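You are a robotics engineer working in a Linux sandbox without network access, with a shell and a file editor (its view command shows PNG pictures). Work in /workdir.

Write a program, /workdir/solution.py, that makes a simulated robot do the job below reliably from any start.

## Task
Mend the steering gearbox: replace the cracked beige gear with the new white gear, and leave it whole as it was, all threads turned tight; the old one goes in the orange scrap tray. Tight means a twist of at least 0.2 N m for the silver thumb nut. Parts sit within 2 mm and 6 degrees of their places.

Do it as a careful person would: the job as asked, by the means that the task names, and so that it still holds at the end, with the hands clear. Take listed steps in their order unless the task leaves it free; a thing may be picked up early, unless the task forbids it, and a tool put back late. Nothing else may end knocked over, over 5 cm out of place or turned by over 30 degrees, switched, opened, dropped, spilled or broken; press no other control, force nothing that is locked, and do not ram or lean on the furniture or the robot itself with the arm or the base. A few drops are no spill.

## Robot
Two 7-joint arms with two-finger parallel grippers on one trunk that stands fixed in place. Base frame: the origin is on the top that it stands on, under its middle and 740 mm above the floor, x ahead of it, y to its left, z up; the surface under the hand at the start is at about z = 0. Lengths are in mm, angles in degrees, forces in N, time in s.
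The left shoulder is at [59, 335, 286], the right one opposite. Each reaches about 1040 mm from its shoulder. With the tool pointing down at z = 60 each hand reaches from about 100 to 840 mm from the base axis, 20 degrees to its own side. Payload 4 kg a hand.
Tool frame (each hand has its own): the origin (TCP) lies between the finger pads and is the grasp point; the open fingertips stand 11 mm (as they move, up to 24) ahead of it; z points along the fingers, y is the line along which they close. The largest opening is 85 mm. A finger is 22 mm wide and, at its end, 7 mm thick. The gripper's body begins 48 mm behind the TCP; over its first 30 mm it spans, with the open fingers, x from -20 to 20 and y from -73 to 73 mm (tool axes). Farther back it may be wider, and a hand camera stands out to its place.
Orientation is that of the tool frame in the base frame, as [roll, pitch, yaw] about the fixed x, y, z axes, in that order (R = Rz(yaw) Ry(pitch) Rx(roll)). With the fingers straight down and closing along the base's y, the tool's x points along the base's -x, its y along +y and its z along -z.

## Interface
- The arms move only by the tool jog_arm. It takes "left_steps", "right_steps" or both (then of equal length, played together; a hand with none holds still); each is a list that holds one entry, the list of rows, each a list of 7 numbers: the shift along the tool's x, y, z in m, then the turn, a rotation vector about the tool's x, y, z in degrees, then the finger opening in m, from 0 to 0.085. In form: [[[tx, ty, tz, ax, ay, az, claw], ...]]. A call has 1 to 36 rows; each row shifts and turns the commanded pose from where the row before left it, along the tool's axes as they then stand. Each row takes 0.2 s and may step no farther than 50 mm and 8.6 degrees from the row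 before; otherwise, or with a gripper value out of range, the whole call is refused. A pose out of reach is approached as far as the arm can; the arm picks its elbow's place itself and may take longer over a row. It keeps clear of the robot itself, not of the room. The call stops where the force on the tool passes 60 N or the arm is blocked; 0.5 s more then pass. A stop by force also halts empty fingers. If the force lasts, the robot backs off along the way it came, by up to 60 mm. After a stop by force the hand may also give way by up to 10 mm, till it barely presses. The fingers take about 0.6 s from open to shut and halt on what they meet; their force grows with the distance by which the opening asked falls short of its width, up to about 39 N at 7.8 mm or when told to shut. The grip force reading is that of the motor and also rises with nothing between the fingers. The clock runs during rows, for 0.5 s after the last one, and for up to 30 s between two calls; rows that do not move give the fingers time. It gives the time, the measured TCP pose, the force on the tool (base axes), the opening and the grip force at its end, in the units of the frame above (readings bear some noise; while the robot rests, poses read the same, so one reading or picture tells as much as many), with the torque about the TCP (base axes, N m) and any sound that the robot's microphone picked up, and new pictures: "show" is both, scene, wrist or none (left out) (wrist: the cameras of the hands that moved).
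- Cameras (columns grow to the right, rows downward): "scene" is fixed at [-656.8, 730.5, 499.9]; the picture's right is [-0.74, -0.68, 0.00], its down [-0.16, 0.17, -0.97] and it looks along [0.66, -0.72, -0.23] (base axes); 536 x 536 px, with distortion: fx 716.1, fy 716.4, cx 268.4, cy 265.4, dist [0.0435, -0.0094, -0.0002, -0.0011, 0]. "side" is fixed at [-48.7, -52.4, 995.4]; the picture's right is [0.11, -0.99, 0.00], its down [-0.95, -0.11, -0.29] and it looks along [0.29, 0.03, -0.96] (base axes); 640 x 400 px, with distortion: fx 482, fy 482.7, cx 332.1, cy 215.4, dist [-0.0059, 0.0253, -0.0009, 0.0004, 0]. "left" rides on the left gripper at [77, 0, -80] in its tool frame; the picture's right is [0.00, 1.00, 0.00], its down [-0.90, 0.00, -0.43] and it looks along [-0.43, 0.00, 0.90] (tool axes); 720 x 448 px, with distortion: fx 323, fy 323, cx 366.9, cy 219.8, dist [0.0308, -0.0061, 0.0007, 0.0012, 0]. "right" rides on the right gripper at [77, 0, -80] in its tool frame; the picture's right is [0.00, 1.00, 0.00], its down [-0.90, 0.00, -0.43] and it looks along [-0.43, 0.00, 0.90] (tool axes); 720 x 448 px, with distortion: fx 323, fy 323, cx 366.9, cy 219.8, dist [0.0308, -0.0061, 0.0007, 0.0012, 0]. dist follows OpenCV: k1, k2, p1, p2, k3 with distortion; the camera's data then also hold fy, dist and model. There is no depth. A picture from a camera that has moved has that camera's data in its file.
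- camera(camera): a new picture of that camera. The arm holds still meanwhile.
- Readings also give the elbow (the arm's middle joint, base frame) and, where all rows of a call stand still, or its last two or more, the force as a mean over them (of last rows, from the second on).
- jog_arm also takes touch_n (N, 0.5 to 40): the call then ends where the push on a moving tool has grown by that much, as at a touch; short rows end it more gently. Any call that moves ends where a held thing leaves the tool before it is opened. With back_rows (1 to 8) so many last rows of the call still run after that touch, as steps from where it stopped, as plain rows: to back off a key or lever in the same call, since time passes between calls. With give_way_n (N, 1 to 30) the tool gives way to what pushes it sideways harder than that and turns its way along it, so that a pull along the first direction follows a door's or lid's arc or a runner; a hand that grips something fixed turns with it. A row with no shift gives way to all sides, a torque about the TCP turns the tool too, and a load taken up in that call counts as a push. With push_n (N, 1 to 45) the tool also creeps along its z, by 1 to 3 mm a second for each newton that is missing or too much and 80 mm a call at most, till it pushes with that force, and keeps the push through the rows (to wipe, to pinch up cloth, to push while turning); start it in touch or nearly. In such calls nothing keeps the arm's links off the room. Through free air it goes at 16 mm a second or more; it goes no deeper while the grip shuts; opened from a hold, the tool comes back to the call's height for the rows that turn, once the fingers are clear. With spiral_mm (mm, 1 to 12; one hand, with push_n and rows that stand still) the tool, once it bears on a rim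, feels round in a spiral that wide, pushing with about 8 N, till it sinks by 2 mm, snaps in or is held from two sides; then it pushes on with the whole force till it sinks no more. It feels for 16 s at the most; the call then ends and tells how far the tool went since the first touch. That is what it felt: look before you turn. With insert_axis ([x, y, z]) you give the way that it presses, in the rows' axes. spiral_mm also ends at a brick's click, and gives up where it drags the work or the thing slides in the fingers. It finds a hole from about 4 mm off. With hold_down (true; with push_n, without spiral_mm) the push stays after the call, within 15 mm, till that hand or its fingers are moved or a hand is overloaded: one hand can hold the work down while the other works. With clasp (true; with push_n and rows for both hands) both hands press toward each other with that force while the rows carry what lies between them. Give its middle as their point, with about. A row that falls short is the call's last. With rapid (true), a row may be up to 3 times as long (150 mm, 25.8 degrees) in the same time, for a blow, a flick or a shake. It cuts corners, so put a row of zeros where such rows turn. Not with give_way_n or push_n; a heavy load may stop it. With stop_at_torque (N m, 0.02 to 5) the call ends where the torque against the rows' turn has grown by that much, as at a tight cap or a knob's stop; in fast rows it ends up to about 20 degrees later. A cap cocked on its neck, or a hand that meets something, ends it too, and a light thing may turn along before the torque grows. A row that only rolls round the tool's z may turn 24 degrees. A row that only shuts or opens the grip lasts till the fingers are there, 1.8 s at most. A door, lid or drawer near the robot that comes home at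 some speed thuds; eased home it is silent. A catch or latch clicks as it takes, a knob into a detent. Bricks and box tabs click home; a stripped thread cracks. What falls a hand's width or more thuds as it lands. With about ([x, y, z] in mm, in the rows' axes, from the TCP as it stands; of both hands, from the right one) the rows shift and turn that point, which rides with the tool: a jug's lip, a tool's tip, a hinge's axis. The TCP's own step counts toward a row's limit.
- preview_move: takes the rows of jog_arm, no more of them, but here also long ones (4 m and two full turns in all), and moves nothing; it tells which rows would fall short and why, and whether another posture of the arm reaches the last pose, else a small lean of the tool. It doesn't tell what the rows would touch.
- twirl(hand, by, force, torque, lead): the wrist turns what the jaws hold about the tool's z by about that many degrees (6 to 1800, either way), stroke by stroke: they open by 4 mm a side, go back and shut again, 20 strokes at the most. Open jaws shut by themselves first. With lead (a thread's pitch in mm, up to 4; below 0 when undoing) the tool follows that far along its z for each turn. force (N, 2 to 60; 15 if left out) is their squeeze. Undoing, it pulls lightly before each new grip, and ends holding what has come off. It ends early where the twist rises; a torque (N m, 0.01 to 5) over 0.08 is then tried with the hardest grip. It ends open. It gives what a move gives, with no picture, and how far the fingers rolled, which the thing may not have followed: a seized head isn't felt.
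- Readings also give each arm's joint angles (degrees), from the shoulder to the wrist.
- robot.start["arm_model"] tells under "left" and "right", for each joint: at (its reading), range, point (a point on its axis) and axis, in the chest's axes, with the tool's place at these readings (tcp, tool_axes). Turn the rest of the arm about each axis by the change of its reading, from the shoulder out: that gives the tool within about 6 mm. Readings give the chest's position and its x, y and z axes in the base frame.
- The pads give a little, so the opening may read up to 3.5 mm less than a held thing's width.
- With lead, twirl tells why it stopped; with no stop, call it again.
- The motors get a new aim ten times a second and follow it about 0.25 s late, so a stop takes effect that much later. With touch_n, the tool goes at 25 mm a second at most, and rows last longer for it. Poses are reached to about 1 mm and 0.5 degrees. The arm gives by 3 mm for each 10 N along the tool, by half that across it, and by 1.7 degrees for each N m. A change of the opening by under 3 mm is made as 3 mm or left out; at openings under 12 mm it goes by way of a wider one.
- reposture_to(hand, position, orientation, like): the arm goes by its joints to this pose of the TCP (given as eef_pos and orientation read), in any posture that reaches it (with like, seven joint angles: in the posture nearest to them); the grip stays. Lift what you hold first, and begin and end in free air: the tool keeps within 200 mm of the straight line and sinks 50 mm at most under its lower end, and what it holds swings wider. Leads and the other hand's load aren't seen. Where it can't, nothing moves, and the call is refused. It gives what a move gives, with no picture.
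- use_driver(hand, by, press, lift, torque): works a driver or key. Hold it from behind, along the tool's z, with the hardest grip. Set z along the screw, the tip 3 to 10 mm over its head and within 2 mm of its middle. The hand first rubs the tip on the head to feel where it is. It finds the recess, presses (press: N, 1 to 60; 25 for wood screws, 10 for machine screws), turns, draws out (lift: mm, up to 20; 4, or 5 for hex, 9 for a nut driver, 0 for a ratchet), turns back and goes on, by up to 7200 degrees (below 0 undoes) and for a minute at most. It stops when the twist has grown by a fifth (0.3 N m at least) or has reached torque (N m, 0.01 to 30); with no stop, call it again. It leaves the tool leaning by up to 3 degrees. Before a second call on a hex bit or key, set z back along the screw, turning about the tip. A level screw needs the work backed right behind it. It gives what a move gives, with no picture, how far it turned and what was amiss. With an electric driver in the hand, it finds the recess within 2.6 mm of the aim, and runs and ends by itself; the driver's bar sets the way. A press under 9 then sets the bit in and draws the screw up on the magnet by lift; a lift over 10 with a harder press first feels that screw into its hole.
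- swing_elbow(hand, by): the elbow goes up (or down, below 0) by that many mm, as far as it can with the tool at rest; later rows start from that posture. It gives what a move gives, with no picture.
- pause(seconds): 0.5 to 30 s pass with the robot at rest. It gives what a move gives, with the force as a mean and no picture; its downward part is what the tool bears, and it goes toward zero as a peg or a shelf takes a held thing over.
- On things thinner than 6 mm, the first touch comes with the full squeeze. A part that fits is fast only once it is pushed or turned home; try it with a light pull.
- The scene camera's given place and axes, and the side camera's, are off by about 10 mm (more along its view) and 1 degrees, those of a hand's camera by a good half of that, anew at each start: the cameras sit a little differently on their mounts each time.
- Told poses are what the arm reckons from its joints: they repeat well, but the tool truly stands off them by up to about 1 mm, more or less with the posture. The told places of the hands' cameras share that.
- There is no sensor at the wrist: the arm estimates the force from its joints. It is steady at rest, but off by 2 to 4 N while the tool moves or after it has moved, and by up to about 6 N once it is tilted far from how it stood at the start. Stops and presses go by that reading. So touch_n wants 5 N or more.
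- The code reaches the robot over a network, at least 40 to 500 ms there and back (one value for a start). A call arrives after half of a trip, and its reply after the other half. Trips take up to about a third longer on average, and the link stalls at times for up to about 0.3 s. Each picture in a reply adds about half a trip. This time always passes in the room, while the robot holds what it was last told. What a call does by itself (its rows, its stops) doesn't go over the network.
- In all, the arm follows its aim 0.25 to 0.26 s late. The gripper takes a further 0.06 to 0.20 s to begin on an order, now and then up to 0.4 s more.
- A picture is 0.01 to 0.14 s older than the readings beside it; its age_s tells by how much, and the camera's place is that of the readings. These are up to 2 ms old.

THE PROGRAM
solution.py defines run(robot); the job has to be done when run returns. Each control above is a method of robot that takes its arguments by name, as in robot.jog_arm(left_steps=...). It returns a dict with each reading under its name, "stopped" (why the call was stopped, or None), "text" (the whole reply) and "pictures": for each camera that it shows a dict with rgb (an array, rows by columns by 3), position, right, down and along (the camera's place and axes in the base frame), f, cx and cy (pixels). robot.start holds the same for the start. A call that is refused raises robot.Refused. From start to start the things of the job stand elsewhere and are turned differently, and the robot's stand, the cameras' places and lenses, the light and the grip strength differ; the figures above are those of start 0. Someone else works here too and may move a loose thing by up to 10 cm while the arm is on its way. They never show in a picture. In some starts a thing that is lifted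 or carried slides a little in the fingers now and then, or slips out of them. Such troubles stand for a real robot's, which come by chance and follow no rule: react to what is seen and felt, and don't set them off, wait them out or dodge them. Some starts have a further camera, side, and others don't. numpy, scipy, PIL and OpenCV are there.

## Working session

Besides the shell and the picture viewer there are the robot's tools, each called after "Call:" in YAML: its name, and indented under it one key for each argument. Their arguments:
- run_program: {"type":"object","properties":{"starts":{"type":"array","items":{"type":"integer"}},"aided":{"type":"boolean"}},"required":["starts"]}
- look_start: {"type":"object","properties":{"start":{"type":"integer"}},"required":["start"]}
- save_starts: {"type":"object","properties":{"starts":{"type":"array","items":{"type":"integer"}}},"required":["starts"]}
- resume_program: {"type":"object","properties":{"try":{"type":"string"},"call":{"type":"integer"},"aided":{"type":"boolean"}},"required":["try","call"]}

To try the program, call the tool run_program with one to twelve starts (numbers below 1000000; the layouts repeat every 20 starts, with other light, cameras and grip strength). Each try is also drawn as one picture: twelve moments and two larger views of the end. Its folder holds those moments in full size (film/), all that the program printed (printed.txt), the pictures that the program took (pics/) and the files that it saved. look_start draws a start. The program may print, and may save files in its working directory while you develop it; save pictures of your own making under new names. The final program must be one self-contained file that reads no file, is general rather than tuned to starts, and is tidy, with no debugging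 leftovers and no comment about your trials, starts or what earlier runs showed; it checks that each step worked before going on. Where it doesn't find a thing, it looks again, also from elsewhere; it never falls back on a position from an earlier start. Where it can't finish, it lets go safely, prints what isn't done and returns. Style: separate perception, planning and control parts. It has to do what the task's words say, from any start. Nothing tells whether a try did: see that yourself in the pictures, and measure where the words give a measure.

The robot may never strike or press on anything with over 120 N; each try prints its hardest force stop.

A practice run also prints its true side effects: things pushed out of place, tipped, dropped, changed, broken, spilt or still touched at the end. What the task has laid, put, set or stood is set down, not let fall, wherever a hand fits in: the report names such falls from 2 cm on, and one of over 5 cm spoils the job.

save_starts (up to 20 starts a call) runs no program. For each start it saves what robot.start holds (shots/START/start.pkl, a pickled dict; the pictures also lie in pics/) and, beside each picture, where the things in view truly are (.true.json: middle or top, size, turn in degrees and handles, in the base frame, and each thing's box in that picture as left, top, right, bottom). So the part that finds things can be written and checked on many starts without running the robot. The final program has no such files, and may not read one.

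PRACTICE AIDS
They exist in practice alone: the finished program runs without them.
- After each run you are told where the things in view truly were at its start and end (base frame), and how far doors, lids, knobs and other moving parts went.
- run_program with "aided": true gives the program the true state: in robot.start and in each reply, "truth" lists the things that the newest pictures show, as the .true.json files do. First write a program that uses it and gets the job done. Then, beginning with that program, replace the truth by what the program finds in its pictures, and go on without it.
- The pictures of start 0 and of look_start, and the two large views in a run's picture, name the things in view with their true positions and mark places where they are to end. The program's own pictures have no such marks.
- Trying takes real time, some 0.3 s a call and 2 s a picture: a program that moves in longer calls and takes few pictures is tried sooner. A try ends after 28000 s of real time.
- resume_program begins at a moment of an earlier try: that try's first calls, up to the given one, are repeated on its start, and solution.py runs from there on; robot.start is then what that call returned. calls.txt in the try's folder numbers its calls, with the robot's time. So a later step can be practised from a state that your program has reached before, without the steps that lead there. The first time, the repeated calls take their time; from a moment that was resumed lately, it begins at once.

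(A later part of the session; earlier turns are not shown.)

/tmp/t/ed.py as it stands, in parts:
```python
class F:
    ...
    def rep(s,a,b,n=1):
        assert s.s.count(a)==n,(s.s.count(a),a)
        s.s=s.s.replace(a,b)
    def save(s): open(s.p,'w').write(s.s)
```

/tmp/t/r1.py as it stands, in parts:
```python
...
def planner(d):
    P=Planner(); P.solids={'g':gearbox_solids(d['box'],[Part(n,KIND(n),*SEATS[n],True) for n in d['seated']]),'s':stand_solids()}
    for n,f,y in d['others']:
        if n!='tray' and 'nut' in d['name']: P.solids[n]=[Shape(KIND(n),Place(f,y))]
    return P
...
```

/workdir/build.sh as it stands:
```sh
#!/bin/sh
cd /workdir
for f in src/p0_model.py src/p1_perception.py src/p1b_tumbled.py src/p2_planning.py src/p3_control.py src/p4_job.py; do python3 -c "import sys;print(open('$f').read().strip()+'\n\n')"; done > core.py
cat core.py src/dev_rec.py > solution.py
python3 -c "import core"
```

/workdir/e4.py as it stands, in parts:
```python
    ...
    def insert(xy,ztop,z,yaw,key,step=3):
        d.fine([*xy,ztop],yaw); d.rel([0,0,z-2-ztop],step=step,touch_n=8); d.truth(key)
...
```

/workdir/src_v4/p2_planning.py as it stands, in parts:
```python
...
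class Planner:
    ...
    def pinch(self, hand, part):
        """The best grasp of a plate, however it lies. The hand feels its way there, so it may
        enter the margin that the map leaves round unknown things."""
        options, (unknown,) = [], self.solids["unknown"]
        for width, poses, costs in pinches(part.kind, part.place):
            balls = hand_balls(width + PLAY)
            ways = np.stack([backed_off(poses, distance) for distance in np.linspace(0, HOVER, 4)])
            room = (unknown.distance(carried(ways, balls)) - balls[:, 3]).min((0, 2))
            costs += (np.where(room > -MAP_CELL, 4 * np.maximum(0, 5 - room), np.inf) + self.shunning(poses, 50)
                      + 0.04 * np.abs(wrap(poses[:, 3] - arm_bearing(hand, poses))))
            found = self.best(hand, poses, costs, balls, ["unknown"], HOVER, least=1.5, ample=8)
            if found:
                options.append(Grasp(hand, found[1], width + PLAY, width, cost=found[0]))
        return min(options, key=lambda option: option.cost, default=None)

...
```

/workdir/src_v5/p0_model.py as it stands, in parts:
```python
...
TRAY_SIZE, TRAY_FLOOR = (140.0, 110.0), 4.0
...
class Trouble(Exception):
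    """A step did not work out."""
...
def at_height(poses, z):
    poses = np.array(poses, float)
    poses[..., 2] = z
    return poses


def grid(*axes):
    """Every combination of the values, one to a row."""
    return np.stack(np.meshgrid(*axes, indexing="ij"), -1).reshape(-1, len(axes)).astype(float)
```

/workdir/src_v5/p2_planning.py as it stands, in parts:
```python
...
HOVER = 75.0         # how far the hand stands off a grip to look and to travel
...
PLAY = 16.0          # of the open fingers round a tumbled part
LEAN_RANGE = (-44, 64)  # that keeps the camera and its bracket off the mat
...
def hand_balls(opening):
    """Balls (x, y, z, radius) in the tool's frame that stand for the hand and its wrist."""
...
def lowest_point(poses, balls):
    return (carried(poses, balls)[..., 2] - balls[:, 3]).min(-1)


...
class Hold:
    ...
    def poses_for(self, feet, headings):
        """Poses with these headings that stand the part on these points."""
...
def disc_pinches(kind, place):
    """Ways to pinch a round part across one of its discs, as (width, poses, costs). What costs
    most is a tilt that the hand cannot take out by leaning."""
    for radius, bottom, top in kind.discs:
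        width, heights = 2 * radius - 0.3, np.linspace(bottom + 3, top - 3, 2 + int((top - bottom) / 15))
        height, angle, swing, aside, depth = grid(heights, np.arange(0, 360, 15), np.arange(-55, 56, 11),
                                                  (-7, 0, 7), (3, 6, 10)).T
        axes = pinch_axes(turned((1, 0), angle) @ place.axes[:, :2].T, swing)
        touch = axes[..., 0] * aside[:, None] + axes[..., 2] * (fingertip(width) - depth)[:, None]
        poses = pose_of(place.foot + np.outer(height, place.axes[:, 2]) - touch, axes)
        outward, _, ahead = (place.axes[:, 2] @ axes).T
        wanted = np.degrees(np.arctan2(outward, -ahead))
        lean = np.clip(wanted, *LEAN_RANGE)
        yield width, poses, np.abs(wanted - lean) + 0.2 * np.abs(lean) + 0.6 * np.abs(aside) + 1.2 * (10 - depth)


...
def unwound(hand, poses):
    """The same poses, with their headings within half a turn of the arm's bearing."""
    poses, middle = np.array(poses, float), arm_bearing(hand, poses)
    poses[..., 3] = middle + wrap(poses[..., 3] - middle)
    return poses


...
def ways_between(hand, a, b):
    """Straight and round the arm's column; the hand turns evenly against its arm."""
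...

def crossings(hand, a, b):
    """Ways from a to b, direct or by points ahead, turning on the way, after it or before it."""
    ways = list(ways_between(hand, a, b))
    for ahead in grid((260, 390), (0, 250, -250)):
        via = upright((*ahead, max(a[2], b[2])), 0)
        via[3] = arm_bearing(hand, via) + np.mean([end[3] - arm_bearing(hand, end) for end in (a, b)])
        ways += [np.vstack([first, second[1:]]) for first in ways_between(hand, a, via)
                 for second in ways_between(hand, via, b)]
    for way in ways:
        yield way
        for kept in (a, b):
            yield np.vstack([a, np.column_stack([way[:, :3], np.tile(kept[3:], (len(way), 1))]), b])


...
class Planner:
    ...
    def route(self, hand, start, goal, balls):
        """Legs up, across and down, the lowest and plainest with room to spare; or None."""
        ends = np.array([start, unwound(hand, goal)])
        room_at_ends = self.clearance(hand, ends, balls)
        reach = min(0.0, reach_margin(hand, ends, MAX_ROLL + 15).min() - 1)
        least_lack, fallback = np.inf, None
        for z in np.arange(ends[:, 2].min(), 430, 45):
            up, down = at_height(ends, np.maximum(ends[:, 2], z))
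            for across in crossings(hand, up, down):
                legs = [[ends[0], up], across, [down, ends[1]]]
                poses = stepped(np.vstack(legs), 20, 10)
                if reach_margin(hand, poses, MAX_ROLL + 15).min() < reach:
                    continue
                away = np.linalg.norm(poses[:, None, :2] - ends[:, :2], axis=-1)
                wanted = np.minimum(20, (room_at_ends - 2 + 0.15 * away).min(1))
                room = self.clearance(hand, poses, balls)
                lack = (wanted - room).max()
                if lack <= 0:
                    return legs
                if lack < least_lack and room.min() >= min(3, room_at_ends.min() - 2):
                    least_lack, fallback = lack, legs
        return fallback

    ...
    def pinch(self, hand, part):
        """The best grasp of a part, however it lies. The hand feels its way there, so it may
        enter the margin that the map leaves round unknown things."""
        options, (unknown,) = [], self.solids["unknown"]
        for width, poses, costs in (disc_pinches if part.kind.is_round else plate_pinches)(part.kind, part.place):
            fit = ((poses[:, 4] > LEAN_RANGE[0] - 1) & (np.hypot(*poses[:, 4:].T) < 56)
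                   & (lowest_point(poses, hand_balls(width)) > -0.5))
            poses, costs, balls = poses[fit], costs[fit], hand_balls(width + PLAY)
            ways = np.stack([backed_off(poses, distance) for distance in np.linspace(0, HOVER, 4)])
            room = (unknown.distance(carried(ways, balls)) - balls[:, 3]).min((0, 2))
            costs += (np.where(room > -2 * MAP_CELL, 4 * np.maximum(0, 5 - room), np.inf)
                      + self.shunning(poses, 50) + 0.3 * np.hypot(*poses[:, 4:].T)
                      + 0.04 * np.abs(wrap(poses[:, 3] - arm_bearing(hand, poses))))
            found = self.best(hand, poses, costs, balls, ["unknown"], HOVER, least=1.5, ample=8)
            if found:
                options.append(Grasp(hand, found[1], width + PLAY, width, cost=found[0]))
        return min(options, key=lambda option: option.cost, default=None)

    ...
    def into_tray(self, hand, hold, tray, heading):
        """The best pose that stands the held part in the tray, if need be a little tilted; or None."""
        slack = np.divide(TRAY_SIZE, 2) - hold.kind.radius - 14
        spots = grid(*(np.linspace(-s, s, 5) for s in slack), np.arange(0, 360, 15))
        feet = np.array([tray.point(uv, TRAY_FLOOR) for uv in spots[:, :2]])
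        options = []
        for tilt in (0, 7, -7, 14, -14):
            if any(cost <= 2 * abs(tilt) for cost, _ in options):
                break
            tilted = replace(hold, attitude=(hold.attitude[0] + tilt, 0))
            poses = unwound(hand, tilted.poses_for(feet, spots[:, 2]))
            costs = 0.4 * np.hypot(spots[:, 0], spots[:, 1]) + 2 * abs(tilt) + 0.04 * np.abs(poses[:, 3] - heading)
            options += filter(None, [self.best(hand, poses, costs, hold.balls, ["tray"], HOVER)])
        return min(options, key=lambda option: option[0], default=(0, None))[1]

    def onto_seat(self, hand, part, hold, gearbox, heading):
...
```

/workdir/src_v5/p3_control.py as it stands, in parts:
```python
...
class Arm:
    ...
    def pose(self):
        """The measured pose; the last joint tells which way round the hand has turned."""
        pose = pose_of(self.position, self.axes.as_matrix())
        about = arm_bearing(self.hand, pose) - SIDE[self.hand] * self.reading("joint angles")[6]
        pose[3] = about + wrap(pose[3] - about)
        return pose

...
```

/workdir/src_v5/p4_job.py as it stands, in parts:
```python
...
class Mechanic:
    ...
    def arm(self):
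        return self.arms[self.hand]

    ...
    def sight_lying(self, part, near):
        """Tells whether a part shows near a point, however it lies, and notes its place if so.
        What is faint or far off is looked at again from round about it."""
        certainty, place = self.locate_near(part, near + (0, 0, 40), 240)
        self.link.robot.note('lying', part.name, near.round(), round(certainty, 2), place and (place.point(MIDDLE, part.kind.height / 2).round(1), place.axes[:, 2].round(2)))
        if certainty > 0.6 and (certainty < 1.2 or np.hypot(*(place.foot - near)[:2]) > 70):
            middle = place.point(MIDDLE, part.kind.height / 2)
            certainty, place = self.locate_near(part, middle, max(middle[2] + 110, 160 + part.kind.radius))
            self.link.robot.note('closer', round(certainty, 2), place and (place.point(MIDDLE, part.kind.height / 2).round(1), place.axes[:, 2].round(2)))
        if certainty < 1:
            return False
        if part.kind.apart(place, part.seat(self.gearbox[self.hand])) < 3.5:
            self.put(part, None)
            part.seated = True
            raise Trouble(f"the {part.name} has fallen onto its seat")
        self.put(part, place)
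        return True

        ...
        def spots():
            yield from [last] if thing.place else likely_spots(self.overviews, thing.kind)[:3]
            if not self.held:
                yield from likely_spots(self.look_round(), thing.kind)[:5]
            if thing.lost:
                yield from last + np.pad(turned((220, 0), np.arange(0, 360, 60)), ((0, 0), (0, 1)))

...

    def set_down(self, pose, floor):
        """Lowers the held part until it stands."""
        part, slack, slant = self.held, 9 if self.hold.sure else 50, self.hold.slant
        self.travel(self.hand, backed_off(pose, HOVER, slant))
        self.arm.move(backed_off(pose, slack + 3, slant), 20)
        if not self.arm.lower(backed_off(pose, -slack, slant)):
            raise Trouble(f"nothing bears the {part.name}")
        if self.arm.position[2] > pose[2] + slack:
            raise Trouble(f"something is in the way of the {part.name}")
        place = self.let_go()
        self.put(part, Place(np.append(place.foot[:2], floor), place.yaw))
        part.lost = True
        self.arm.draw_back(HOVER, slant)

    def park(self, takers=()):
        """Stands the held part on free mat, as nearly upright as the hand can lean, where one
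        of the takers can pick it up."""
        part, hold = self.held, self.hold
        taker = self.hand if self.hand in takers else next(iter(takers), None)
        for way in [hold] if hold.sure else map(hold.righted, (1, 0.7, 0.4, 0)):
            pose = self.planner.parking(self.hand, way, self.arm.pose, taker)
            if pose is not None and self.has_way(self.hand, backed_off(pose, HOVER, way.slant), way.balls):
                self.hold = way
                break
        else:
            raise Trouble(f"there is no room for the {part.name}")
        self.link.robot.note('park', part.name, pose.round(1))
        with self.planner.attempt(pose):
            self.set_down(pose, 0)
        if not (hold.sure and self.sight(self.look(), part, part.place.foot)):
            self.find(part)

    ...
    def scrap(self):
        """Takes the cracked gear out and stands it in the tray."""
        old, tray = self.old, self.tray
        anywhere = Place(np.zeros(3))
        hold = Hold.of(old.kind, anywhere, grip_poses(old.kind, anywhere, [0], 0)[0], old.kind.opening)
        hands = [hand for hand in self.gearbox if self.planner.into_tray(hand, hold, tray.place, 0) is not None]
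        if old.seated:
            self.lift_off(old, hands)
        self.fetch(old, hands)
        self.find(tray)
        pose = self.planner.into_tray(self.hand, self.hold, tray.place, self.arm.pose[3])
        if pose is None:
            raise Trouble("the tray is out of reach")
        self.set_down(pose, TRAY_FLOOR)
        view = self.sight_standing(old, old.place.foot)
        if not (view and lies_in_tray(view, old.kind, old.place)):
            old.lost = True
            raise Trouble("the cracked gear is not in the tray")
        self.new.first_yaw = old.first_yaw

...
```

```bash
cd /workdir && cat /tmp/t/ed.py && cat > /tmp/t/fx1.py <<'E'
import sys; sys.path.insert(0,'/tmp/t')
from ed import F
p=F('/workdir/src/p2_planning.py')
p.rep('''    for radius, bottom, top in kind.discs:
        width, heights = 2 * radius - 0.3''','''    for radius, bottom, top in kind.discs:
        if top - bottom < 8:
            continue
        width, heights = 2 * radius - 0.3''')
p.rep('''            fit = ((poses[:, 4] > LEAN_RANGE[0] - 1) & (np.hypot(*poses[:, 4:].T) < 56)
                   & (lowest_point(poses, hand_balls(width)) > -0.5))
            poses, costs, balls = poses[fit], costs[fit], hand_balls(width + PLAY)
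''','''            balls = hand_balls(width + PLAY)
            fit = ((poses[:, 4] > LEAN_RANGE[0] - 1) & (np.hypot(*poses[:, 4:].T) < 56)
                   & (lowest_point(poses, hand_balls(width)) > -0.5) & (lowest_point(poses, balls) > -2))
            poses, costs = poses[fit], costs[fit]
''')
p.rep('''        """The best pose that stands the held part in the tray, if need be a little tilted; or None."""
''','''        """The best pose that stands the held part in the tray, coming from straight above and
        if need be a little tilted, as (cost, pose)."""
''')
p.rep('''            tilted = replace(hold, attitude=(hold.attitude[0] + tilt, 0))
            poses = unwound(hand, tilted.poses_for(feet, spots[:, 2]))
''','''            poses = unwound(hand, replace(hold, attitude=(tilt, 0)).poses_for(feet, spots[:, 2]))
''')
p.rep('''hold.balls, ["tray"], HOVER)])
        return min(options, key=lambda option: option[0], default=(0, None))[1]
''','''hold.balls, ["tray"], HOVER, -tilt)])
        return min(options, key=lambda option: option[0], default=None)
''')
p.rep('''def crossings(hand, a, b):
    """Ways from a to b, direct or by points ahead, turning on the way, after it or before it."""
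    ways = list(ways_between(hand, a, b))
    for ahead in grid((260, 390), (0, 250, -250)):
''','''def crossings(hand, a, b, direct):
    """Ways from a to b, direct or by points ahead, turning on the way, after it or before it."""
    ways = list(ways_between(hand, a, b)) if direct else []
    for ahead in () if direct else grid((260, 390), (0, 250, -250)):
''')
p.rep('''        for z in np.arange(ends[:, 2].min(), 430, 45):
            up, down = at_height(ends, np.maximum(ends[:, 2], z))
            for across in crossings(hand, up, down):
''','''        plans = grid(np.arange(ends[:, 2].min(), 430, 45), (True, False))
        for z, direct in sorted(plans.tolist(), key=lambda plan: plan[0] - 100 * plan[1]):
            up, down = at_height(ends, np.maximum(ends[:, 2], z))
            for across in crossings(hand, up, down, direct):
''')
p.save()
j=F('/workdir/src/p4_job.py')
j.rep("        if certainty < 1:\n","        if certainty < 1.1:\n")
j.rep('''    def set_down(self, pose, floor):
        """Lowers the held part until it stands."""
        part, slack, slant = self.held, 9 if self.hold.sure else 50, self.hold.slant
''','''    def set_down(self, pose, floor, slant):
        """Lowers the held part until it stands."""
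        part, slack = self.held, 9 if self.hold.sure else 50
''')
j.rep("            self.set_down(pose, 0)\n","            self.set_down(pose, 0, self.hold.slant)\n")
j.rep('''        hands = [hand for hand in self.gearbox if self.planner.into_tray(hand, hold, tray.place, 0) is not None]
''','''        ways = {hand: way for hand in self.gearbox if (way := self.planner.into_tray(hand, hold, tray.place, 0))}
        hands = [hand for hand in ways if not ways[hand][1][4]] or list(ways)
''')
j.rep('''        pose = self.planner.into_tray(self.hand, self.hold, tray.place, self.arm.pose[3])
        if pose is None:
            raise Trouble("the tray is out of reach")
        self.set_down(pose, TRAY_FLOOR)
''','''        way = self.planner.into_tray(self.hand, self.hold, tray.place, self.arm.pose[3])
        if not way:
            raise Trouble("the tray is out of reach")
        self.set_down(way[1], TRAY_FLOOR, -way[1][4])
''')
j.save()
E
python3 /tmp/t/fx1.py && ./build.sh && cat /tmp/t/plan.py
```

```text
class F:
    def __init__(s,p): s.p='/workdir/src/'+p; s.s=open(s.p).read()
    def sub(s,a,b,new):
        assert s.s.count(a)==1,(s.s.count(a),a)
        i=s.s.index(a); j=s.s.index(b,i); s.s=s.s[:i]+new+s.s[j:]
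    def rep(s,a,b,n=1):
        assert s.s.count(a)==n,(s.s.count(a),a)
        s.s=s.s.replace(a,b)
    def save(s): open(s.p,'w').write(s.s)Traceback (most recent call last):
  File "/tmp/t/fx1.py", line 3, in <module>
    p=F('/workdir/src/p2_planning.py')
  File "/tmp/t/ed.py", line 2, in __init__
    def __init__(s,p): s.p='/workdir/src/'+p; s.s=open(s.p).read()
                                                  ~~~~^^^^^
FileNotFoundError: [Errno 2] No such file or directory: '/workdir/src//workdir/src/p2_planning.py'
```

```bash
cd /workdir && sed -i "s#F('/workdir/src/#F('#" /tmp/t/fx1.py && python3 /tmp/t/fx1.py && ./build.sh && cat /tmp/t/plan.py
```

```text
"""whole job on true layouts, with perception and touch stubbed"""
import sys,time,traceback; sys.path.insert(0,'/workdir')
from core import *
import core
from fake import Fake
def dry(n,move=None):
    f=Fake(n); T={t['name']:t for t in f.truth}; f.note=lambda *a:None
    m=Mechanic(f); P=m.planner; out=[]
    b=T['silver bridge plate']; box=Place(np.array([*b['centre'][:2],0.]),90); m.gearbox={h:box for h in HANDS}
    tr=T.get('orange scrap tray',dict(centre=[box.foot[0],box.foot[1]-275],yaw=90)); m.put(m.tray,Place(np.array([*tr['centre'][:2],0.]),tr['yaw']))
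    lf=T['gearbox leaflet']; P.solids['gearbox']=[Assembly(box,m.things)]
    P.solids['unknown']=[Prism(lf['centre'],(225,115-75*z/265),0,0,z+30,lf['yaw']) for z in range(0,265,30)]+[Prism((-250,0),(140,900),0,0,280),Prism((800,0),(220,900),0,0,280),Prism((0,900),(900,230),0,0,280),Prism((0,-900),(900,230),0,0,280)]
    w=T['new white gear']; m.put(m.new,Place(np.array([*w['centre'][:2],0.]),w['yaw']))
    m.rests={h:rest_pose(h,box.foot) for h in HANDS}
    for h in HANDS:
        a=m.arms[h]; a.move(ready_pose(h)); P.solids[h]=a.solids()
        def lower(pose,force=7,a=a):
            sd=sys._getframe(1).f_code.co_name=='set_down'
            a.move(backed_off(pose,9) if sd else pose); return sd
        a.lower=lower; a.withstands=lambda t:True; a.reposture=lambda p,a=a:(out.append('REPOST'),a.move(p))
    for h in HANDS: m.travel(h,m.rests[h])
    m.rest()
    m.look=lambda:True; m.close_on=lambda *a:m.arm.grip(0); m.slide_in_grip=lambda:0; m.map_unknown=lambda:None
    def sight(v,t,near): 
        if v: t.lost=False
        return bool(v)
    m.sight=sight
    def cs(p): p.seated=True
    m.confirm_seated=cs; core.lies_in_tray=lambda *a:True; m.sight_lying=lambda p,n:(setattr(p,'lost',False),True)[1]; m.thread_holds=lambda:m.bridge.seated and m.new.seated
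    sd,lf_=m.set_down,m.lift
    def set_down(p,fl): out.append(f'>{p[:2].round().astype(int).tolist()}'.replace(' ','')+(f'L{p[4]:.0f}' if abs(p[4])>1 else '')); sd(p,fl)
    def lift(part,pl,g): out.append(f'{part.name[:3]}:{g.hand[0]}'+(f'(l{g.pose[4]:.0f}s{g.slant:.0f})' if g.pose[4] or g.slant else '')); lf_(part,pl,g)
    m.set_down,m.lift=set_down,lift
    try:
        for words,step,args in list(m.steps())[2:]: step(*args)
    except Trouble as e: out.append('FAIL '+words+': '+str(e))
    except Exception: out.append(traceback.format_exc())
    return ' '.join(out)+f" t={f.s['t']:.0f}"
def one(n):
    t=time.time(); return f'{n} {dry(n)} {time.time()-t:.0f}s'
if __name__=='__main__':
    from multiprocessing import Pool
    for r in Pool(2).imap(one,map(int,sys.argv[1:])): print(r,flush=True)
```

```bash
cd /workdir && sed -i "s/def set_down(p,fl): \(.*\); sd(p,fl)/def set_down(p,fl,sl): \1; sd(p,fl,sl)/" /tmp/t/plan.py && OMP_NUM_THREADS=1 timeout 560 python3 /tmp/t/plan.py $(seq 0 19) 2>&1 | cut -c1-330
```

```text
0 nut:r >[160,180] nut:r >[280,240] nut:r >[380,-440] bri:r >[353,-528] red:r >[240,180] blu:r >[460,-440] cra:l >[200,-290] new:r blu:r red:r bri:r nut:r nut:r nut:r t=823 28s
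1 new:r(l-11s0) >[161,-99]L-11 nut:l >[360,480] nut:l >[420,520] nut:l >[240,-140] bri:l >[307,552] red:l >[180,-200] blu:l >[280,-220] cra:l >[300,10] new:l blu:l red:l bri:l nut:l nut:l nut:l t=829 7s
2 nut:l >[380,420] nut:l >[440,380] nut:l >[180,-100] bri:l >[327,492] red:l >[260,-160] blu:l >[160,-180] cra:l >[287,7] new:r(l0s-15) blu:l red:l bri:l nut:l nut:l nut:l t=803 8s
3 nut:r >[260,300] nut:r >[440,-240] nut:r >[400,-300] bri:r >[435,-380] red:r >[260,-20] blu:r >[280,100] cra:r >[280,-120] cra:l >[150,-140] new:r blu:r red:r bri:r nut:r nut:r nut:r t=963 9s
4 nut:r >[440,-560] nut:r >[200,100] nut:r >[380,-480] bri:r >[116,146] red:r >[260,160] blu:r >[240,260] cra:r >[300,-576] new:l blu:r red:r bri:r nut:r nut:r nut:r t=824 10s
5 nut:l >[340,480] nut:l >[160,-100] nut:l >[240,-140] bri:l >[308,-207] red:l >[160,-180] blu:l >[440,20] cra:l >[300,10] new:l blu:l red:l bri:l nut:l nut:l nut:l t=776 8s
6 nut:r >[200,260] nut:r >[220,320] nut:r >[400,-320] bri:r >[394,-424] red:r >[260,-60] blu:r >[360,-500] cra:r >[300,-160] cra:l >[150,-190] new:r blu:r red:r bri:r nut:r nut:r nut:r t=828 7s
7 nut:r >[280,180] nut:r >[220,260] nut:r >[380,-420] bri:r >[312,273] red:r >[340,-500] blu:r >[440,-480] cra:l >[200,-290] new:r blu:r red:r bri:r nut:r nut:r nut:r t=832 26s
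8 nut:r >[240,300] nut:r >[400,-300] nut:r >[420,-380] bri:r >[394,-464] red:r >[240,-20] blu:r >[260,200] cra:r >[280,-120] cra:l >[150,-140] new:r blu:r red:r bri:r nut:r nut:r nut:r t=952 8s
9 new:r(l17s0) >[119,178]L17 nut:r >[200,220] nut:r >[400,-280] nut:r >[420,-360] bri:r >[394,-444] red:r >[340,-520] blu:r >[480,-300] cra:l >[200,-290] new:r blu:r red:r bri:r nut:r nut:r nut:r t=833 24s
10 nut:l >[320,540] nut:l >[340,480] nut:l >[160,-100] bri:l >[256,-186] red:l >[140,-180] blu:l >[200,-260] cra:l >[300,10] new:l blu:l red:l bri:l nut:l nut:l nut:l t=776 8s
11 new:r(l32s0) >[216,274]L32 nut:r >[180,220] nut:r >[440,-240] nut:r >[400,-320] bri:r >[394,-424] red:r >[340,-500] blu:r >[240,180] cra:l >[116,-136] new:r blu:r red:r bri:r nut:r nut:r nut:r t=860 14s
12 nut:r >[160,180] nut:r >[260,220] nut:r >[400,-280] bri:r >[435,-360] red:r >[200,260] blu:r >[380,-440] cra:l >[200,-290] new:l blu:r red:r bri:r nut:r nut:r nut:r t=795 17s
13 nut:r >[280,240] nut:r >[240,300] nut:r >[440,-240] bri:r >[415,-340] red:r >[380,-420] blu:r >[280,160] cra:r >[320,-200] cra:l >[150,-140] new:r blu:r red:r bri:r nut:r nut:r nut:r t=959 14s
14 nut:r >[200,200] nut:r >[400,-300] nut:r >[420,-380] bri:r >[394,-464] red:r >[320,-540] blu:r >[120,140] cra:l >[200,-290] new:r blu:r red:r bri:r nut:r nut:r nut:r t=810 11s
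15 nut:r >[160,180] nut:r >[260,180] nut:r >[400,-340] bri:r >[434,-424] red:r >[340,-500] blu:r >[440,-540] cra:l >[200,-290] new:r blu:r red:r bri:r nut:r nut:r nut:r t=813 8s
16 nut:r >[180,180] nut:r >[260,180] nut:r >[400,-280] bri:r >[234,264] red:r >[400,-360] blu:r >[460,-240] cra:l >[200,-290] new:r blu:r red:r bri:r nut:r nut:r nut:r t=795 9s
17 nut:r >[140,180] nut:r >[300,240] nut:r >[380,-460] bri:r >[228,313] red:r >[320,-540] blu:r >[440,-520] cra:l >[200,-290] new:r blu:r red:r bri:r nut:r nut:r nut:r t=805 6s
18 nut:r >[200,100] nut:r >[260,160] nut:r >[120,140] bri:r >[204,254] red:r >[300,240] blu:r >[360,-120] cra:r >[300,-576] new:r blu:r red:r bri:r nut:r nut:r nut:r t=765 7s
19 nut:r >[160,180] nut:r >[240,180] nut:r >[400,-340] bri:r >[214,264] red:r >[380,-420] blu:r >[340,-520] cra:l >[200,-290] new:l blu:r red:r bri:r nut:r nut:r nut:r t=811 11s
```

Call:
run_program:
  starts: [100,101,102,103,104,105,106,107,108,109,110,111]
  aided: false

```text
start 100: the program ran to its end; ended at 1255 s after 610 calls; force stops 0; side effects: none; picture: runs/020_start100/film.png
truly, at the start (base frame, mm): new white gear middle [186.0, 266.0, 10.0], turned 3.0 degrees; blue middle gear middle [200.0, -17.0, 76.0], turned -90.0 degrees; red output gear middle [200.0, -54.0, 93.0], turned -90.0 degrees; silver bridge plate middle [200.0, -15.0, 96.0], turned -90.0 degrees; silver thumb nut middle [168.0, 62.0, 108.0], turned -90.0 degrees; silver thumb nut middle [232.0, 62.0, 108.0], turned -90.0 degrees; silver thumb nut middle [200.0, -94.0, 108.0], turned -90.0 degrees; cracked beige gear middle [200.0, 21.0, 66.0], turned -90.0 degrees; scrap top [200.0, -290.0, 4.0], turned -90.0 degrees; gearbox leaflet middle [451.0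, -83.0, 133.0], turned -82.0 degrees; motor pinion middle [200.0, 58.0, 61.0], turned to 0.0 degrees (shut 0.0, open 360.0); blue filament spool middle [540.0, -530.0, 28.0], turned 180.0 degrees; orange scrap tray middle [200.0, -290.0, 15.0], turned -90.0 degrees
truly, at the end (base frame, mm): new white gear middle [200.0, 20.0, 66.0], turned 62.0 degrees; blue middle gear middle [200.0, -17.0, 76.0], turned -45.0 degrees; red output gear middle [200.0, -54.0, 93.0], turned -81.0 degrees; silver bridge plate middle [200.0, -15.0, 96.0], turned -90.0 degrees; silver thumb nut middle [168.0, 62.0, 108.0], turned 53.0 degrees; silver thumb nut middle [232.0, 62.0, 108.0], turned 106.0 degrees; silver thumb nut middle [200.0, -94.0, 108.0], turned 123.0 degrees; cracked beige gear middle [200.0, -291.0, 14.0], turned -53.0 degrees; scrap top [200.0, -290.0, 4.0], turned -90.0 degrees
truly, parts that move: motor pinion turns from 0 (shut) to 360 (open) degrees: 0 at the start, 0 to 0 on the way, 0 at the end
Trying to take off the bridge: the right hand stopped in row 17 (right hand): the held thing left the tool; the commanded pose is now the measured one
The gearbox is mended.

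start 101: the program ran to its end; ended at 1316 s after 602 calls; force stops 0; side effects: none; picture: runs/020_start101/film.png
truly, at the start (base frame, mm): new white gear middle [174.0, 288.0, 10.0], turned -167.0 degrees; blue middle gear middle [300.0, 283.0, 76.0], turned -90.0 degrees; red output gear middle [300.0, 246.0, 93.0], turned -90.0 degrees; silver bridge plate middle [300.0, 285.0, 96.0], turned -90.0 degrees; silver thumb nut middle [268.0, 362.0, 108.0], turned -90.0 degrees; silver thumb nut middle [332.0, 362.0, 108.0], turned -90.0 degrees; silver thumb nut middle [300.0, 206.0, 108.0], turned -90.0 degrees; cracked beige gear middle [300.0, 321.0, 66.0], turned -90.0 degrees; scrap top [300.0, 10.0, 4.0], turned -90.0 degrees; gearbox leaflet middle [544.0, 190.0, 133.0], turned -95.0 degrees; orange scrap tray middle [300.0, 10.0, 15.0], turned -90.0 degrees; motor pinion middle [300.0, 358.0, 61.0], turned to 0.0 degrees (shut 0.0, open 360.0)
truly, at the end (base frame, mm): new white gear middle [300.0, 320.0, 66.0], turned -21.0 degrees; blue middle gear middle [300.0, 283.0, 76.0], turned -175.0 degrees; red output gear middle [300.0, 246.0, 93.0], turned -26.0 degrees; silver bridge plate middle [300.0, 285.0, 96.0], turned -90.0 degrees; silver thumb nut middle [268.0, 362.0, 108.0], turned 123.0 degrees; silver thumb nut middle [332.0, 362.0, 108.0], turned 114.0 degrees; silver thumb nut middle [300.0, 206.0, 108.0], turned 130.0 degrees; cracked beige gear middle [298.0, 11.0, 14.0], turned 55.0 degrees; scrap top [300.0, 10.0, 4.0], turned -90.0 degrees
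truly, parts that move: motor pinion turns from 0 (shut) to 360 (open) degrees: 0 at the start, 0 to 0 on the way, 0 at the end
The gearbox is mended.

start 102: the program ran to its end; ended at 1500 s after 740 calls; force stops 0; side effects: none; picture: runs/020_start102/film.png
truly, at the start (base frame, mm): new white gear middle [178.0, 372.0, 10.0], turned 85.0 degrees; blue middle gear middle [300.0, 183.0, 76.0], turned -90.0 degrees; red output gear middle [300.0, 146.0, 93.0], turned -90.0 degrees; silver bridge plate middle [300.0, 185.0, 96.0], turned -90.0 degrees; silver thumb nut middle [268.0, 262.0, 108.0], turned -90.0 degrees; silver thumb nut middle [332.0, 262.0, 108.0], turned -90.0 degrees; silver thumb nut middle [300.0, 106.0, 108.0], turned -90.0 degrees; cracked beige gear middle [300.0, 221.0, 66.0], turned -90.0 degrees; scrap top [287.0, 7.0, 4.0], turned 157.0 degrees; gearbox leaflet middle [602.0, 79.0, 133.0], turned -76.0 degrees; orange scrap tray middle [287.0, 7.0, 15.0], turned 157.0 degrees
truly, at the end (base frame, mm): new white gear middle [300.0, 221.0, 66.0], turned 50.0 degrees; blue middle gear middle [300.0, 183.0, 76.0], turned -79.0 degrees; red output gear middle [300.0, 146.0, 93.0], turned -107.0 degrees; silver bridge plate middle [300.0, 184.0, 96.0], turned -90.0 degrees; silver thumb nut middle [268.0, 262.0, 108.0], turned 108.0 degrees; silver thumb nut middle [332.0, 262.0, 108.0], turned -3.0 degrees; silver thumb nut middle [300.0, 106.0, 108.0], turned 150.0 degrees; cracked beige gear middle [287.0, 5.0, 14.0], turned -83.0 degrees; scrap top [287.0, 7.0, 4.0], turned 157.0 degrees
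truly, parts that move: motor pinion turns from 0 (shut) to 360 (open) degrees: 0 at the start, 0 to 38 on the way, 24.1 at the end
Trying to fit the red gear: the red gear stops 2 mm short of its seat
Trying to fit the bridge: the left hand stopped in row 15 (left hand): the held thing left the tool; the commanded pose is now the measured one
Trying to screw nut 2 tight: the fingers shut to 0.0 mm, not 24.6
The gearbox is mended.

start 103: the program ran to its end; ended at 1556 s after 839 calls; force stops 0; side effects: none; picture: runs/020_start103/film.png
truly, at the start (base frame, mm): new white gear middle [256.0, 215.0, 10.0], turned -92.0 degrees; blue middle gear middle [150.0, 133.0, 76.0], turned -90.0 degrees; red output gear middle [150.0, 96.0, 93.0], turned -90.0 degrees; silver bridge plate middle [150.0, 135.0, 96.0], turned -90.0 degrees; silver thumb nut middle [118.0, 212.0, 108.0], turned -90.0 degrees; silver thumb nut middle [182.0, 212.0, 108.0], turned -90.0 degrees; silver thumb nut middle [150.0, 56.0, 108.0], turned -90.0 degrees; cracked beige gear middle [150.0, 171.0, 66.0], turned -90.0 degrees; scrap top [150.0, -140.0, 4.0], turned -90.0 degrees; gearbox leaflet middle [471.0, 113.0, 133.0], turned -90.0 degrees; orange scrap tray middle [150.0, -140.0, 15.0], turned -90.0 degrees
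truly, at the end (base frame, mm): new white gear middle [150.0, 171.0, 66.0], turned 21.0 degrees; blue middle gear middle [150.0, 133.0, 76.0], turned -70.0 degrees; red output gear middle [150.0, 96.0, 93.0], turned -85.0 degrees; silver bridge plate middle [151.0, 135.0, 96.0], turned -90.0 degrees; silver thumb nut middle [118.0, 212.0, 108.0], turned 2.0 degrees; silver thumb nut middle [182.0, 212.0, 108.0], turned 34.0 degrees; silver thumb nut middle [150.0, 56.0, 108.0], turned 97.0 degrees; cracked beige gear middle [151.0, -143.0, 14.0], turned -16.0 degrees; scrap top [150.0, -140.0, 4.0], turned -90.0 degrees
truly, parts that move: motor pinion turns from 0 (shut) to 360 (open) degrees: 0 at the start, 0 to 0 on the way, 0 at the end
Trying to fit the bridge: the bridge stops 2 mm short of its seat
The gearbox is mended.

start 104: the program ran to its end; ended at 1215 s after 614 calls; force stops 0; side effects: none; picture: runs/020_start104/film.png
truly, at the start (base frame, mm): new white gear middle [185.0, -172.0, 10.0], turned -178.0 degrees; blue middle gear middle [300.0, -317.0, 76.0], turned -90.0 degrees; red output gear middle [300.0, -354.0, 93.0], turned -90.0 degrees; silver bridge plate middle [300.0, -315.0, 96.0], turned -90.0 degrees; silver thumb nut middle [268.0, -238.0, 108.0], turned -90.0 degrees; silver thumb nut middle [332.0, -238.0, 108.0], turned -90.0 degrees; silver thumb nut middle [300.0, -394.0, 108.0], turned -90.0 degrees; cracked beige gear middle [300.0, -279.0, 66.0], turned -90.0 degrees; orange scrap tray middle [300.0, -590.0, 15.0], turned -90.0 degrees; gearbox leaflet middle [516.0, -208.0, 133.0], turned -84.0 degrees; blue filament spool middle [640.0, -830.0, 28.0], turned 180.0 degrees; motor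 pinion middle [300.0, -242.0, 61.0], turned to 0.0 degrees (shut 0.0, open 360.0)
truly, at the end (base frame, mm): new white gear middle [300.0, -280.0, 66.0], turned 159.0 degrees; blue middle gear middle [300.0, -316.0, 76.0], turned -70.0 degrees; red output gear middle [300.0, -354.0, 93.0], turned -57.0 degrees; silver bridge plate middle [301.0, -315.0, 96.0], turned -90.0 degrees; silver thumb nut middle [268.0, -238.0, 108.0], turned 104.0 degrees; silver thumb nut middle [332.0, -238.0, 108.0], turned 30.0 degrees; silver thumb nut middle [300.0, -394.0, 108.0], turned 151.0 degrees; cracked beige gear middle [301.0, -593.0, 14.0], turned -83.0 degrees; scrap top [300.0, -590.0, 4.0], turned -90.0 degrees
truly, parts that move: motor pinion turns from 0 (shut) to 360 (open) degrees: 0 at the start, 0 to 0 on the way, 0 at the end
Trying to screw nut 2 tight: the fingers shut to 0.0 mm, not 24.6
The gearbox is mended.

start 105: the program ran to its end; ended at 1178 s after 596 calls; force stops 0; side effects: none; picture: runs/020_start105/film.png
truly, at the start (base frame, mm): new white gear middle [287.0, 561.0, 10.0], turned 166.0 degrees; blue middle gear middle [300.0, 283.0, 76.0], turned -90.0 degrees; red output gear middle [300.0, 246.0, 93.0], turned -90.0 degrees; silver bridge plate middle [300.0, 285.0, 96.0], turned -90.0 degrees; silver thumb nut middle [268.0, 362.0, 108.0], turned -90.0 degrees; silver thumb nut middle [332.0, 362.0, 108.0], turned -90.0 degrees; silver thumb nut middle [300.0, 206.0, 108.0], turned -90.0 degrees; cracked beige gear middle [300.0, 321.0, 66.0], turned -90.0 degrees; scrap top [300.0, 10.0, 4.0], turned -90.0 degrees; gearbox leaflet middle [519.0, 357.0, 133.0], turned -103.0 degrees; motor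 pinion middle [300.0, 358.0, 61.0], turned to 0.0 degrees (shut 0.0, open 360.0); orange scrap tray middle [300.0, 10.0, 15.0], turned -90.0 degrees
truly, at the end (base frame, mm): new white gear middle [300.0, 321.0, 66.0], turned 132.0 degrees; blue middle gear middle [300.0, 283.0, 76.0], turned -156.0 degrees; red output gear middle [300.0, 246.0, 93.0], turned -34.0 degrees; silver bridge plate middle [300.0, 284.0, 96.0], turned -90.0 degrees; silver thumb nut middle [268.0, 362.0, 108.0], turned 133.0 degrees; silver thumb nut middle [332.0, 362.0, 108.0], turned 112.0 degrees; silver thumb nut middle [300.0, 206.0, 108.0], turned 145.0 degrees; cracked beige gear middle [301.0, 10.0, 14.0], turned 22.0 degrees; scrap top [300.0, 10.0, 4.0], turned -90.0 degrees
truly, parts that move: motor pinion turns from 0 (shut) to 360 (open) degrees: 0 at the start, 0 to 0 on the way, 0 at the end
The gearbox is mended.

start 106: the program ran to its end; ended at 1316 s after 632 calls; force stops 0; side effects: none; picture: runs/020_start106/film.png
truly, at the start (base frame, mm): new white gear middle [246.0, 119.0, 10.0], turned 60.0 degrees; blue middle gear middle [150.0, 83.0, 76.0], turned -90.0 degrees; red output gear middle [150.0, 46.0, 93.0], turned -90.0 degrees; silver bridge plate middle [150.0, 85.0, 96.0], turned -90.0 degrees; silver thumb nut middle [118.0, 162.0, 108.0], turned -90.0 degrees; silver thumb nut middle [182.0, 162.0, 108.0], turned -90.0 degrees; silver thumb nut middle [150.0, 6.0, 108.0], turned -90.0 degrees; cracked beige gear middle [150.0, 121.0, 66.0], turned -90.0 degrees; scrap top [150.0, -190.0, 4.0], turned -90.0 degrees; gearbox leaflet middle [461.0, 39.0, 133.0], turned -74.0 degrees; motor pinion middle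 [150.0, 158.0, 61.0], turned to 0.0 degrees (shut 0.0, open 360.0); orange scrap tray middle [150.0, -190.0, 15.0], turned -90.0 degrees
truly, at the end (base frame, mm): new white gear middle [150.0, 120.0, 66.0], turned 160.0 degrees; blue middle gear middle [150.0, 83.0, 76.0], turned -70.0 degrees; red output gear middle [150.0, 46.0, 93.0], turned -84.0 degrees; silver bridge plate middle [150.0, 86.0, 96.0], turned -90.0 degrees; silver thumb nut middle [118.0, 162.0, 108.0], turned 97.0 degrees; silver thumb nut middle [182.0, 162.0, 108.0], turned -136.0 degrees; silver thumb nut middle [150.0, 6.0, 108.0], turned 90.0 degrees; cracked beige gear middle [149.0, -191.0, 14.0], turned -23.0 degrees; scrap top [150.0, -190.0, 4.0], turned -90.0 degrees
truly, parts that move: motor pinion turns from 0 (shut) to 360 (open) degrees: 0 at the start, 0 to 0 on the way, 0 at the end
Trying to take off the bridge: the right hand stopped in row 8 (right hand): the held thing left the tool; the commanded pose is now the measured one
Trying to screw nut 2 tight: the fingers shut to 0.0 mm, not 24.6
The gearbox is mended.

start 107: the program ran to its end; ended at 1373 s after 601 calls; force stops 0; side effects: none; picture: runs/020_start107/film.png
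truly, at the start (base frame, mm): new white gear middle [173.0, 184.0, 10.0], turned 10.0 degrees; blue middle gear middle [200.0, -17.0, 76.0], turned -90.0 degrees; red output gear middle [200.0, -54.0, 93.0], turned -90.0 degrees; silver bridge plate middle [200.0, -15.0, 96.0], turned -90.0 degrees; silver thumb nut middle [168.0, 62.0, 108.0], turned -90.0 degrees; silver thumb nut middle [232.0, 62.0, 108.0], turned -90.0 degrees; silver thumb nut middle [200.0, -94.0, 108.0], turned -90.0 degrees; cracked beige gear middle [200.0, 21.0, 66.0], turned -90.0 degrees; scrap top [200.0, -290.0, 4.0], turned -90.0 degrees; motor pinion middle [200.0, 58.0, 61.0], turned to 0.0 degrees (shut 0.0, open 360.0); gearbox leaflet middle [495.0, -93.0, 133.0], turned -105.0 degrees; orange scrap tray middle [200.0, -290.0, 15.0], turned -90.0 degrees
truly, at the end (base frame, mm): new white gear middle [200.0, 20.0, 66.0], turned 48.0 degrees; blue middle gear middle [200.0, -17.0, 76.0], turned -79.0 degrees; red output gear middle [200.0, -54.0, 93.0], turned -137.0 degrees; silver bridge plate middle [200.0, -15.0, 96.0], turned -90.0 degrees; silver thumb nut middle [168.0, 62.0, 108.0], turned 126.0 degrees; silver thumb nut middle [232.0, 62.0, 108.0], turned 130.0 degrees; silver thumb nut middle [200.0, -94.0, 108.0], turned 125.0 degrees; cracked beige gear middle [200.0, -290.0, 14.0], turned -23.0 degrees; scrap top [200.0, -290.0, 4.0], turned -90.0 degrees
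truly, parts that move: motor pinion turns from 0 (shut) to 360 (open) degrees: 0 at the start, 0 to 0 on the way, 0 at the end
The gearbox is mended.

start 108: the program ran to its end; ended at 1716 s after 807 calls; force stops 0; side effects: none; picture: runs/020_start108/film.png
truly, at the start (base frame, mm): new white gear middle [281.0, 64.0, 10.0], turned -45.0 degrees; blue middle gear middle [150.0, 133.0, 76.0], turned -90.0 degrees; red output gear middle [150.0, 96.0, 93.0], turned -90.0 degrees; silver bridge plate middle [150.0, 135.0, 96.0], turned -90.0 degrees; silver thumb nut middle [118.0, 212.0, 108.0], turned -90.0 degrees; silver thumb nut middle [182.0, 212.0, 108.0], turned -90.0 degrees; silver thumb nut middle [150.0, 56.0, 108.0], turned -90.0 degrees; cracked beige gear middle [150.0, 171.0, 66.0], turned -90.0 degrees; scrap top [150.0, -140.0, 4.0], turned -90.0 degrees; gearbox leaflet middle [474.0, 59.0, 133.0], turned -84.0 degrees; motor pinion middle [150.0, 208.0, 61.0], turned to 0.0 degrees (shut 0.0, open 360.0)
truly, at the end (base frame, mm): new white gear middle [150.0, 171.0, 66.0], turned 91.0 degrees; blue middle gear middle [150.0, 133.0, 76.0], turned 179.0 degrees; red output gear middle [150.0, 96.0, 93.0], turned -93.0 degrees; silver bridge plate middle [150.0, 136.0, 96.0], turned -90.0 degrees; silver thumb nut middle [118.0, 212.0, 108.0], turned -1.0 degrees; silver thumb nut middle [182.0, 212.0, 108.0], turned -1.0 degrees; silver thumb nut middle [150.0, 56.0, 108.0], turned 158.0 degrees; cracked beige gear middle [151.0, -143.0, 14.0], turned -49.0 degrees; scrap top [150.0, -140.0, 4.0], turned -90.0 degrees
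truly, parts that move: motor pinion turns from 0 (shut) to 360 (open) degrees: 0 at the start, 0 to 0 on the way, 0 at the end
Trying to fit the blue gear: the fingers shut to 0.0 mm, not 25.7
The gearbox is mended.

start 109: the program ran to its end; ended at 1433 s after 676 calls; force stops 0; side effects: none; picture: runs/020_start109/film.png
truly, at the start (base frame, mm): new white gear middle [93.0, 14.0, 10.0], turned 3.0 degrees; blue middle gear middle [200.0, -17.0, 76.0], turned -90.0 degrees; red output gear middle [200.0, -54.0, 93.0], turned -90.0 degrees; silver bridge plate middle [200.0, -15.0, 96.0], turned -90.0 degrees; silver thumb nut middle [168.0, 62.0, 108.0], turned -90.0 degrees; silver thumb nut middle [232.0, 62.0, 108.0], turned -90.0 degrees; silver thumb nut middle [200.0, -94.0, 108.0], turned -90.0 degrees; cracked beige gear middle [200.0, 21.0, 66.0], turned -90.0 degrees; scrap top [200.0, -290.0, 4.0], turned -90.0 degrees; gearbox leaflet middle [458.0, 87.0, 133.0], turned -72.0 degrees; blue filament spool middle [540.0, -530.0, 28.0], turned 180.0 degrees
truly, at the end (base frame, mm): new white gear middle [200.0, 21.0, 66.0], turned -35.0 degrees; blue middle gear middle [200.0, -17.0, 76.0], turned -86.0 degrees; red output gear middle [200.0, -54.0, 93.0], turned -91.0 degrees; silver bridge plate middle [200.0, -14.0, 96.0], turned -90.0 degrees; silver thumb nut middle [168.0, 62.0, 108.0], turned 46.0 degrees; silver thumb nut middle [232.0, 62.0, 108.0], turned 111.0 degrees; silver thumb nut middle [200.0, -94.0, 108.0], turned 126.0 degrees; cracked beige gear middle [199.0, -291.0, 14.0], turned -36.0 degrees; scrap top [200.0, -290.0, 4.0], turned -90.0 degrees
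truly, parts that move: motor pinion turns from 0 (shut) to 360 (open) degrees: 0 at the start, 0 to 0 on the way, 0 at the end
Trying to take off the bridge: the right hand stopped in row 10 (right hand): the held thing left the tool; the commanded pose is now the measured one
Trying to fit the blue gear: the blue gear has slid in the fingers
Trying to screw nut 1 tight: the nut 1 has slid in the fingers
The gearbox is mended.

start 110: the program ran to its end; ended at 1219 s after 588 calls; force stops 0; side effects: none; picture: runs/020_start110/film.png
truly, at the start (base frame, mm): new white gear middle [222.0, 540.0, 10.0], turned -149.0 degrees; blue middle gear middle [300.0, 283.0, 76.0], turned -90.0 degrees; red output gear middle [300.0, 246.0, 93.0], turned -90.0 degrees; silver bridge plate middle [300.0, 285.0, 96.0], turned -90.0 degrees; silver thumb nut middle [268.0, 362.0, 108.0], turned -90.0 degrees; silver thumb nut middle [332.0, 362.0, 108.0], turned -90.0 degrees; silver thumb nut middle [300.0, 206.0, 108.0], turned -90.0 degrees; cracked beige gear middle [300.0, 321.0, 66.0], turned -90.0 degrees; scrap top [300.0, 10.0, 4.0], turned -90.0 degrees; gearbox leaflet middle [513.0, 306.0, 133.0], turned -102.0 degrees; motor pinion middle [300.0, 358.0, 61.0], turned to 0.0 degrees (shut 0.0, open 360.0); orange scrap tray middle [300.0, 10.0, 15.0], turned -90.0 degrees
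truly, at the end (base frame, mm): new white gear middle [300.0, 321.0, 66.0], turned -117.0 degrees; blue middle gear middle [300.0, 283.0, 76.0], turned -78.0 degrees; red output gear middle [300.0, 246.0, 93.0], turned -109.0 degrees; silver bridge plate middle [300.0, 285.0, 96.0], turned -90.0 degrees; silver thumb nut middle [268.0, 362.0, 108.0], turned 69.0 degrees; silver thumb nut middle [332.0, 362.0, 108.0], turned 94.0 degrees; silver thumb nut middle [300.0, 206.0, 108.0], turned 134.0 degrees; cracked beige gear middle [301.0, 12.0, 14.0], turned -111.0 degrees; scrap top [300.0, 10.0, 4.0], turned -90.0 degrees
truly, parts that move: motor pinion turns from 0 (shut) to 360 (open) degrees: 0 at the start, 0 to 0 on the way, 0 at the end
The gearbox is mended.

start 111: the program ran to its end; ended at 1654 s after 673 calls; force stops 0; side effects: none; picture: runs/020_start111/film.png
truly, at the start (base frame, mm): new white gear middle [-2.0, 232.0, 10.0], turned -89.0 degrees; blue middle gear middle [150.0, 33.0, 76.0], turned -90.0 degrees; red output gear middle [150.0, -4.0, 93.0], turned -90.0 degrees; silver bridge plate middle [150.0, 35.0, 96.0], turned -90.0 degrees; silver thumb nut middle [118.0, 112.0, 108.0], turned -90.0 degrees; silver thumb nut middle [182.0, 112.0, 108.0], turned -90.0 degrees; silver thumb nut middle [150.0, -44.0, 108.0], turned -90.0 degrees; cracked beige gear middle [150.0, 71.0, 66.0], turned -90.0 degrees; scrap top [116.0, -136.0, 4.0], turned -31.0 degrees; gearbox leaflet middle [420.0, 120.0, 133.0], turned -94.0 degrees; orange scrap tray middle [116.0, -136.0, 15.0], turned -31.0 degrees
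truly, at the end (base frame, mm): new white gear middle [150.0, 71.0, 66.0], turned 159.0 degrees; blue middle gear middle [150.0, 33.0, 76.0], turned -112.0 degrees; red output gear middle [150.0, -4.0, 93.0], turned 17.0 degrees; silver bridge plate middle [150.0, 35.0, 96.0], turned -90.0 degrees; silver thumb nut middle [118.0, 112.0, 108.0], turned 124.0 degrees; silver thumb nut middle [182.0, 112.0, 108.0], turned 27.0 degrees; silver thumb nut middle [150.0, -44.0, 108.0], turned 74.0 degrees; cracked beige gear middle [116.0, -138.0, 14.0], turned -83.0 degrees; scrap top [116.0, -136.0, 4.0], turned -31.0 degrees
truly, parts that move: motor pinion turns from 0 (shut) to 360 (open) degrees: 0 at the start, 0 to 0 on the way, 0 at the end
Trying to take off the blue gear: the right hand stopped in row 15 (right hand): the held thing left the tool; the commanded pose is now the measured one
Trying to fit the blue gear: the blue gear has slid in the fingers
Trying to fit the red gear: the right hand stopped in row 3 (right hand): the held thing left the tool; the commanded pose is now the measured one
The gearbox is mended.
```

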